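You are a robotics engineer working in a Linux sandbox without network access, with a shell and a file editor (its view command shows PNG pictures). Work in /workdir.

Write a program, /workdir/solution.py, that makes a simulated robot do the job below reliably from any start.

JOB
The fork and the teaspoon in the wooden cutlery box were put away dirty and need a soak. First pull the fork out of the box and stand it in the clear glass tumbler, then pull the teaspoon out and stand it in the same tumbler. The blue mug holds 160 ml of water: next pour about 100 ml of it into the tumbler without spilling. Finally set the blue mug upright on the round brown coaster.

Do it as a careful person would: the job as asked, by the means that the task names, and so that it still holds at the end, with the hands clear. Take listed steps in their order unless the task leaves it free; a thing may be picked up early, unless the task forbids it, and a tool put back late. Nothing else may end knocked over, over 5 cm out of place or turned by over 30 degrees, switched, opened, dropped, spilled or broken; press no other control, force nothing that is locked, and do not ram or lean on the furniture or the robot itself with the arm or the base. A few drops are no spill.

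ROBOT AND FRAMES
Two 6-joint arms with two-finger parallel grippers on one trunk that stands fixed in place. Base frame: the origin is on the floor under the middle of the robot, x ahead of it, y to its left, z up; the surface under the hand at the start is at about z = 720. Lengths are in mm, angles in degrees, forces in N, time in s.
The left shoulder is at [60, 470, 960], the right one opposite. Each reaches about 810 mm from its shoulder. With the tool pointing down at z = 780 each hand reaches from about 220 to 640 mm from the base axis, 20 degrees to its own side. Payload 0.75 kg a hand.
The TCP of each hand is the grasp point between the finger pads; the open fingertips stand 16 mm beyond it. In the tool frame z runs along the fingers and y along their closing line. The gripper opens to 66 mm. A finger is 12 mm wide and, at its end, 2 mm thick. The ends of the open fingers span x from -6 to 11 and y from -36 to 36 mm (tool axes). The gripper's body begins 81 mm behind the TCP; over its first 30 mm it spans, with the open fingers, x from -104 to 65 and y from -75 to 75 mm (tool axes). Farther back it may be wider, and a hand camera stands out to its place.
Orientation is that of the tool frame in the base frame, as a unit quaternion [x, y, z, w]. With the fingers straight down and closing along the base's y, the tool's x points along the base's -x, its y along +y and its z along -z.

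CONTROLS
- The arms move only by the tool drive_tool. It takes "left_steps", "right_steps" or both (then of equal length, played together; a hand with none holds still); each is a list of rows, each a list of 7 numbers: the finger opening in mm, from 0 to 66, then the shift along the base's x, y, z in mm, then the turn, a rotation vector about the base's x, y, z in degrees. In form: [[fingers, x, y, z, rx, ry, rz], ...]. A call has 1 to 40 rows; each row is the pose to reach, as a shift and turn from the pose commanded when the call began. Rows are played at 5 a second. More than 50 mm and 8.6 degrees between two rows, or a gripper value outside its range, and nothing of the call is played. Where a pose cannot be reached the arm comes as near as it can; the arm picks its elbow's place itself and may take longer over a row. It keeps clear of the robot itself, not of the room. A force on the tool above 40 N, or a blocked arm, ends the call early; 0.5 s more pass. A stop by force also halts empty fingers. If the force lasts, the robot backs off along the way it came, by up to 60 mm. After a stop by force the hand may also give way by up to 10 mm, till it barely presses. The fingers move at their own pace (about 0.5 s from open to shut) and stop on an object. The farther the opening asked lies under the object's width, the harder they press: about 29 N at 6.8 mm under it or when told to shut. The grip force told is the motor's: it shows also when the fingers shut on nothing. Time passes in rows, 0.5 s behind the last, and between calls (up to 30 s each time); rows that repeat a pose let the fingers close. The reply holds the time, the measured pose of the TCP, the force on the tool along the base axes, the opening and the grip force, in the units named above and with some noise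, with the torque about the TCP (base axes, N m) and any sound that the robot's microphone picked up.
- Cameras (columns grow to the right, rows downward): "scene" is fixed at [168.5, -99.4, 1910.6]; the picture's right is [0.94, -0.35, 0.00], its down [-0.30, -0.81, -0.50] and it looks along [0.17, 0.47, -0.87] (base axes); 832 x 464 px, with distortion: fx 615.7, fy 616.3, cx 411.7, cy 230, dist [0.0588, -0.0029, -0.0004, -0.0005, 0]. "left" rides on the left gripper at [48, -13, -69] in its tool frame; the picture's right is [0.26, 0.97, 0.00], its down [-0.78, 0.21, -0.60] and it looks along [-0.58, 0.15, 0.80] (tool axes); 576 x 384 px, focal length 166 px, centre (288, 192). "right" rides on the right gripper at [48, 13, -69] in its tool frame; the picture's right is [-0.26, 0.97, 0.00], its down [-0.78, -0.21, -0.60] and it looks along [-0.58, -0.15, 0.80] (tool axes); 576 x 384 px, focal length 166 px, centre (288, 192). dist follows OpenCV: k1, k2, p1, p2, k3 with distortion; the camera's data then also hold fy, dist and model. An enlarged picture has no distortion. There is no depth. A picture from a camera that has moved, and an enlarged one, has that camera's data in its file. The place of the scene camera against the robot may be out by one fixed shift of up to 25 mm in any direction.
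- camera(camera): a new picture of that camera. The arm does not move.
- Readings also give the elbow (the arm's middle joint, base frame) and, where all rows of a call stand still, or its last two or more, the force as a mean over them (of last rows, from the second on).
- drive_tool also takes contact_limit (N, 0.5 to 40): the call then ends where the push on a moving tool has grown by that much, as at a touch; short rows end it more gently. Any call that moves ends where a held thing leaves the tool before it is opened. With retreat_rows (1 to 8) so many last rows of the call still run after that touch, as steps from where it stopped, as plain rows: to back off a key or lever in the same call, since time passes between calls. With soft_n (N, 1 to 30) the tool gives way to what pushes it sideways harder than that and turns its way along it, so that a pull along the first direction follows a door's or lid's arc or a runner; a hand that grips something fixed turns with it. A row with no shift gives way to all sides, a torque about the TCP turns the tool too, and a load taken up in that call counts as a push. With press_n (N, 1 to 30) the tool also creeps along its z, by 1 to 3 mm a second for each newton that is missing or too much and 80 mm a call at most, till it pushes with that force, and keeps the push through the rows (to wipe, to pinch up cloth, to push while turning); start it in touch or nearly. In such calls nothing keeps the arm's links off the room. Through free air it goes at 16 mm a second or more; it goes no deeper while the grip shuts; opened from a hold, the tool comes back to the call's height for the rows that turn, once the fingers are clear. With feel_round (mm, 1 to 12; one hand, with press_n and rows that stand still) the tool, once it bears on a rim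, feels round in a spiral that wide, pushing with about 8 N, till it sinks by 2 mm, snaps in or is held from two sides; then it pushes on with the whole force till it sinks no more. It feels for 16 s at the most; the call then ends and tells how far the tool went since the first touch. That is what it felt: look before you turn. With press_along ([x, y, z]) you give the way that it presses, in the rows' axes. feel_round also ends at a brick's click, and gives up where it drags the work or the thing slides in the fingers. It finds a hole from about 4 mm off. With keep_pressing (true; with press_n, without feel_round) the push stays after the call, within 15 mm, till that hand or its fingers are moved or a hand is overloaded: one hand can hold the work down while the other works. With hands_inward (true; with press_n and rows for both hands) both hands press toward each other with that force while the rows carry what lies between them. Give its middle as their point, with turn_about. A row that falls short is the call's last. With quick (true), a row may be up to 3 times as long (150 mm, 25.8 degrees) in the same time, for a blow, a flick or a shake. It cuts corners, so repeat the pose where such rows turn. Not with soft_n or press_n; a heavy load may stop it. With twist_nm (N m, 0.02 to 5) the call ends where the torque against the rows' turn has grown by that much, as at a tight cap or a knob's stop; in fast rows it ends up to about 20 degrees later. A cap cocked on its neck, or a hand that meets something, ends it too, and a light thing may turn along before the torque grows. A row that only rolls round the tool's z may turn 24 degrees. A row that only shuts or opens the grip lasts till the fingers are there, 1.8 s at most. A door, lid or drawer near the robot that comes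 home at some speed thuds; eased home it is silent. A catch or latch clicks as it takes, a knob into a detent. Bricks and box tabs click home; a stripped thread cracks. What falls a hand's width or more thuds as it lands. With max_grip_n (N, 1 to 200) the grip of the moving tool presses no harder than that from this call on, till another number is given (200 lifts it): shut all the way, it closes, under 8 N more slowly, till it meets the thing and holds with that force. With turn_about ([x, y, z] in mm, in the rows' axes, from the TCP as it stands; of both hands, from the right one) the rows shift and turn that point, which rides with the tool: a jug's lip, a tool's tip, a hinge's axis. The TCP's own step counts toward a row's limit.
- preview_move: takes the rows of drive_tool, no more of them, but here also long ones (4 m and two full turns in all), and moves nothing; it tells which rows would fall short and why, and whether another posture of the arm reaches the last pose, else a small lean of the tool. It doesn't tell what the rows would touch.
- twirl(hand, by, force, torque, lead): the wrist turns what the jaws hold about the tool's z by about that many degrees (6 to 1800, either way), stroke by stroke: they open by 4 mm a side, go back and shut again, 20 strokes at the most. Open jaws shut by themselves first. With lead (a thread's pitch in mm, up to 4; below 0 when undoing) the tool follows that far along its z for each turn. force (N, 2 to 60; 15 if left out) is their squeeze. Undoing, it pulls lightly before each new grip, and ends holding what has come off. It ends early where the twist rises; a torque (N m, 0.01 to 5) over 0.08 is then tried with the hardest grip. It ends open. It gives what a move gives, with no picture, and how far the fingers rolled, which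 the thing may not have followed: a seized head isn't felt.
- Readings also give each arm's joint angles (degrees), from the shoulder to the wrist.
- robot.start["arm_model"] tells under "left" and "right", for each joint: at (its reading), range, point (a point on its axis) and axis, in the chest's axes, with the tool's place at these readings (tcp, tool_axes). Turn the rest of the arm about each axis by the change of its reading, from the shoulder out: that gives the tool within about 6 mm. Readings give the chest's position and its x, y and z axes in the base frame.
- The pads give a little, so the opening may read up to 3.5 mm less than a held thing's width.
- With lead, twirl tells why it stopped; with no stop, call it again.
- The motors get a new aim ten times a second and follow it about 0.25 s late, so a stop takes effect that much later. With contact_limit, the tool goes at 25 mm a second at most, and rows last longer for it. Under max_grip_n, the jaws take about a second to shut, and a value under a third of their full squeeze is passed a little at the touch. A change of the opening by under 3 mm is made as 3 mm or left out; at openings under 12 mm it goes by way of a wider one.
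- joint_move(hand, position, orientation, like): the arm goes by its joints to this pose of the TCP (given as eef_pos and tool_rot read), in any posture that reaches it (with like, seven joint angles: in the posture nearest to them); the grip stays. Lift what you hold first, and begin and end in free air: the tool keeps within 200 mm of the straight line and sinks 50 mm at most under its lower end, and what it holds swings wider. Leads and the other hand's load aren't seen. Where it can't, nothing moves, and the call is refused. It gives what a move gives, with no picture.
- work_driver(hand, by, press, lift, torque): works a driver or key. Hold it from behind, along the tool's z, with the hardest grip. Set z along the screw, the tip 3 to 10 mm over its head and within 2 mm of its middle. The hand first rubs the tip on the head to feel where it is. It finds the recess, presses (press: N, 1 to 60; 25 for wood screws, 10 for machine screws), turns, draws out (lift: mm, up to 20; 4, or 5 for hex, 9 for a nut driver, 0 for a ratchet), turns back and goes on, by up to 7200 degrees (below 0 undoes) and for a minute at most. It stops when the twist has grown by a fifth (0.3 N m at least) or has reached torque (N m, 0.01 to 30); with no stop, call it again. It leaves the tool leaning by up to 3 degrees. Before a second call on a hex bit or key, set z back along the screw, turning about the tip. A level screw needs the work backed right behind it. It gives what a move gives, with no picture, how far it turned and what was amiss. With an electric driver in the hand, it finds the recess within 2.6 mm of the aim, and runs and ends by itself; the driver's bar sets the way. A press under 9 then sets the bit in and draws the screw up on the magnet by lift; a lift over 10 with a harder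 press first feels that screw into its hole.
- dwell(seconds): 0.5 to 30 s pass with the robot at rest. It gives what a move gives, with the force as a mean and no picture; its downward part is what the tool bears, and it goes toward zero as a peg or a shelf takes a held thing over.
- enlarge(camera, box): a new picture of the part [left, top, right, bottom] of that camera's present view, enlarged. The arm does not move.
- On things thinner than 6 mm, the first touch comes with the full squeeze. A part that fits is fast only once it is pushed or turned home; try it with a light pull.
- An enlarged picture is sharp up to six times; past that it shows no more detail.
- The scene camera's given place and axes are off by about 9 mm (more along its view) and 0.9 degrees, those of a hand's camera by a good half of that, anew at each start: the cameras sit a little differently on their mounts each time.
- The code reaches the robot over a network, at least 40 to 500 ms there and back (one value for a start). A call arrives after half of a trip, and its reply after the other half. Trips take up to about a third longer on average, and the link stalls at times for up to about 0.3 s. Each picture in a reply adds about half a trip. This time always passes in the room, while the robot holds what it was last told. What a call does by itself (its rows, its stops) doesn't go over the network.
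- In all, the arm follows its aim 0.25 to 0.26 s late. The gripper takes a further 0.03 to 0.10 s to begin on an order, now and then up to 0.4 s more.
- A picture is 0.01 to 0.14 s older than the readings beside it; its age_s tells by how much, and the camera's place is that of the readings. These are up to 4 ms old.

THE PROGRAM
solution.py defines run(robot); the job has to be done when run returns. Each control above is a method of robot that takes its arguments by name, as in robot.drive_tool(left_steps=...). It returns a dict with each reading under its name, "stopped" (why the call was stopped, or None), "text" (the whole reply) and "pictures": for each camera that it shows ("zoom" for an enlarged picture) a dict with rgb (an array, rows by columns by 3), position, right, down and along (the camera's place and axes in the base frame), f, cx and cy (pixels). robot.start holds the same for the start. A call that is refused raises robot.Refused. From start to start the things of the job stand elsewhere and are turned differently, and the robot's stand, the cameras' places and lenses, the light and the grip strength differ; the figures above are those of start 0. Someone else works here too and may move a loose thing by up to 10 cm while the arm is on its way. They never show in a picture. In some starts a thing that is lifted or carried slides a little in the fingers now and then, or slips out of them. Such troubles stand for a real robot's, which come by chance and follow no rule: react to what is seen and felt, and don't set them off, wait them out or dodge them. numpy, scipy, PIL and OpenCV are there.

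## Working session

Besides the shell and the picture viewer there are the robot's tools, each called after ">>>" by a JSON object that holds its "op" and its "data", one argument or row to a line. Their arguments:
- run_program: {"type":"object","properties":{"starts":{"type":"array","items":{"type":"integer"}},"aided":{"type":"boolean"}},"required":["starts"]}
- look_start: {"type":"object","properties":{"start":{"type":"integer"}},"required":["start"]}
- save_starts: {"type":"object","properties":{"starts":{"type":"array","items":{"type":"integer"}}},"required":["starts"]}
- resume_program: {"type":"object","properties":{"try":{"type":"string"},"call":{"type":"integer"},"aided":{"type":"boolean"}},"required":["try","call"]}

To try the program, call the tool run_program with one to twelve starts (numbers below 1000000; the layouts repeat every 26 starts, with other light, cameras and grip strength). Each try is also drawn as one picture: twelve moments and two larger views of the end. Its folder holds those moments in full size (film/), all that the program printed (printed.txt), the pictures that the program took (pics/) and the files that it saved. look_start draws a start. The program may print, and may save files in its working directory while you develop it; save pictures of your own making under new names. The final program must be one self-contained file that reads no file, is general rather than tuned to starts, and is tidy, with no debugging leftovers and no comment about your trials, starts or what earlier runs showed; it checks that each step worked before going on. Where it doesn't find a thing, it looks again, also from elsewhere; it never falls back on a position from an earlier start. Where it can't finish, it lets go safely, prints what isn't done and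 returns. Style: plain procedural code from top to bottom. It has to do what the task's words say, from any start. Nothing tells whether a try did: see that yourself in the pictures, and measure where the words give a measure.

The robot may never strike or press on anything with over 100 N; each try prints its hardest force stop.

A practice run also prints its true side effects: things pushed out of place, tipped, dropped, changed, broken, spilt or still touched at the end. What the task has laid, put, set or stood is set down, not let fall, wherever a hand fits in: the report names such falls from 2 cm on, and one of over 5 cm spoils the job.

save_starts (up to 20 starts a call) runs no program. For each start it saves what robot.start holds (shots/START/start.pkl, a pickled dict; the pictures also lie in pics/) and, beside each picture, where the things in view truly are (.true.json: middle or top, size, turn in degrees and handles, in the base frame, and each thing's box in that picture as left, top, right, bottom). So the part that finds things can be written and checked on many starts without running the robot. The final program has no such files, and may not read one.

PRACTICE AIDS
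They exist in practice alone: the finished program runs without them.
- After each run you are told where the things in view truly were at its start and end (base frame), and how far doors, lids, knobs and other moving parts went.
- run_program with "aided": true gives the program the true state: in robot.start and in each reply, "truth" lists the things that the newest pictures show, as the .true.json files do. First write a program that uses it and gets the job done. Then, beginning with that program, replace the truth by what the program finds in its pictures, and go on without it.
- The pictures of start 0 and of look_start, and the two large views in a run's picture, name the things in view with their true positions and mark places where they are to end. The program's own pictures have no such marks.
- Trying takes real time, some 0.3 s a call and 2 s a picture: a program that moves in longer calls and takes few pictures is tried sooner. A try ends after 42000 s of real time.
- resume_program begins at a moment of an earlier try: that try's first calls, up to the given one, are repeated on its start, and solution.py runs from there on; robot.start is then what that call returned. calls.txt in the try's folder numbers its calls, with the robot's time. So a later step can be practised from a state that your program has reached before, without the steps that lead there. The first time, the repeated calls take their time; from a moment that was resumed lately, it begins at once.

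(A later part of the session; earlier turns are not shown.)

View /workdir/v/b.png

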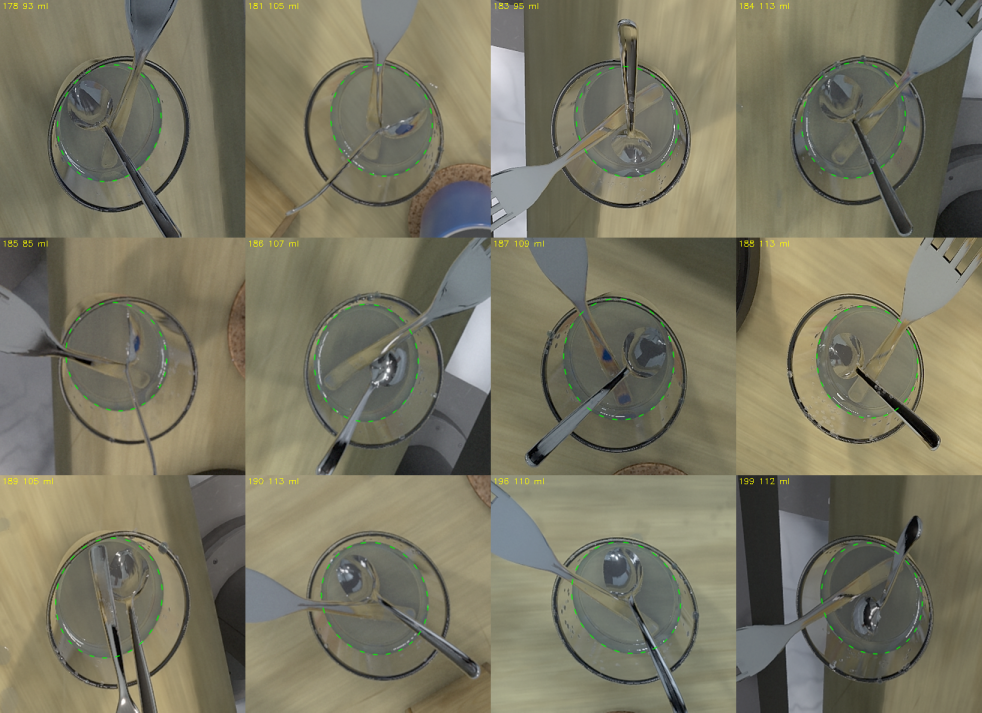

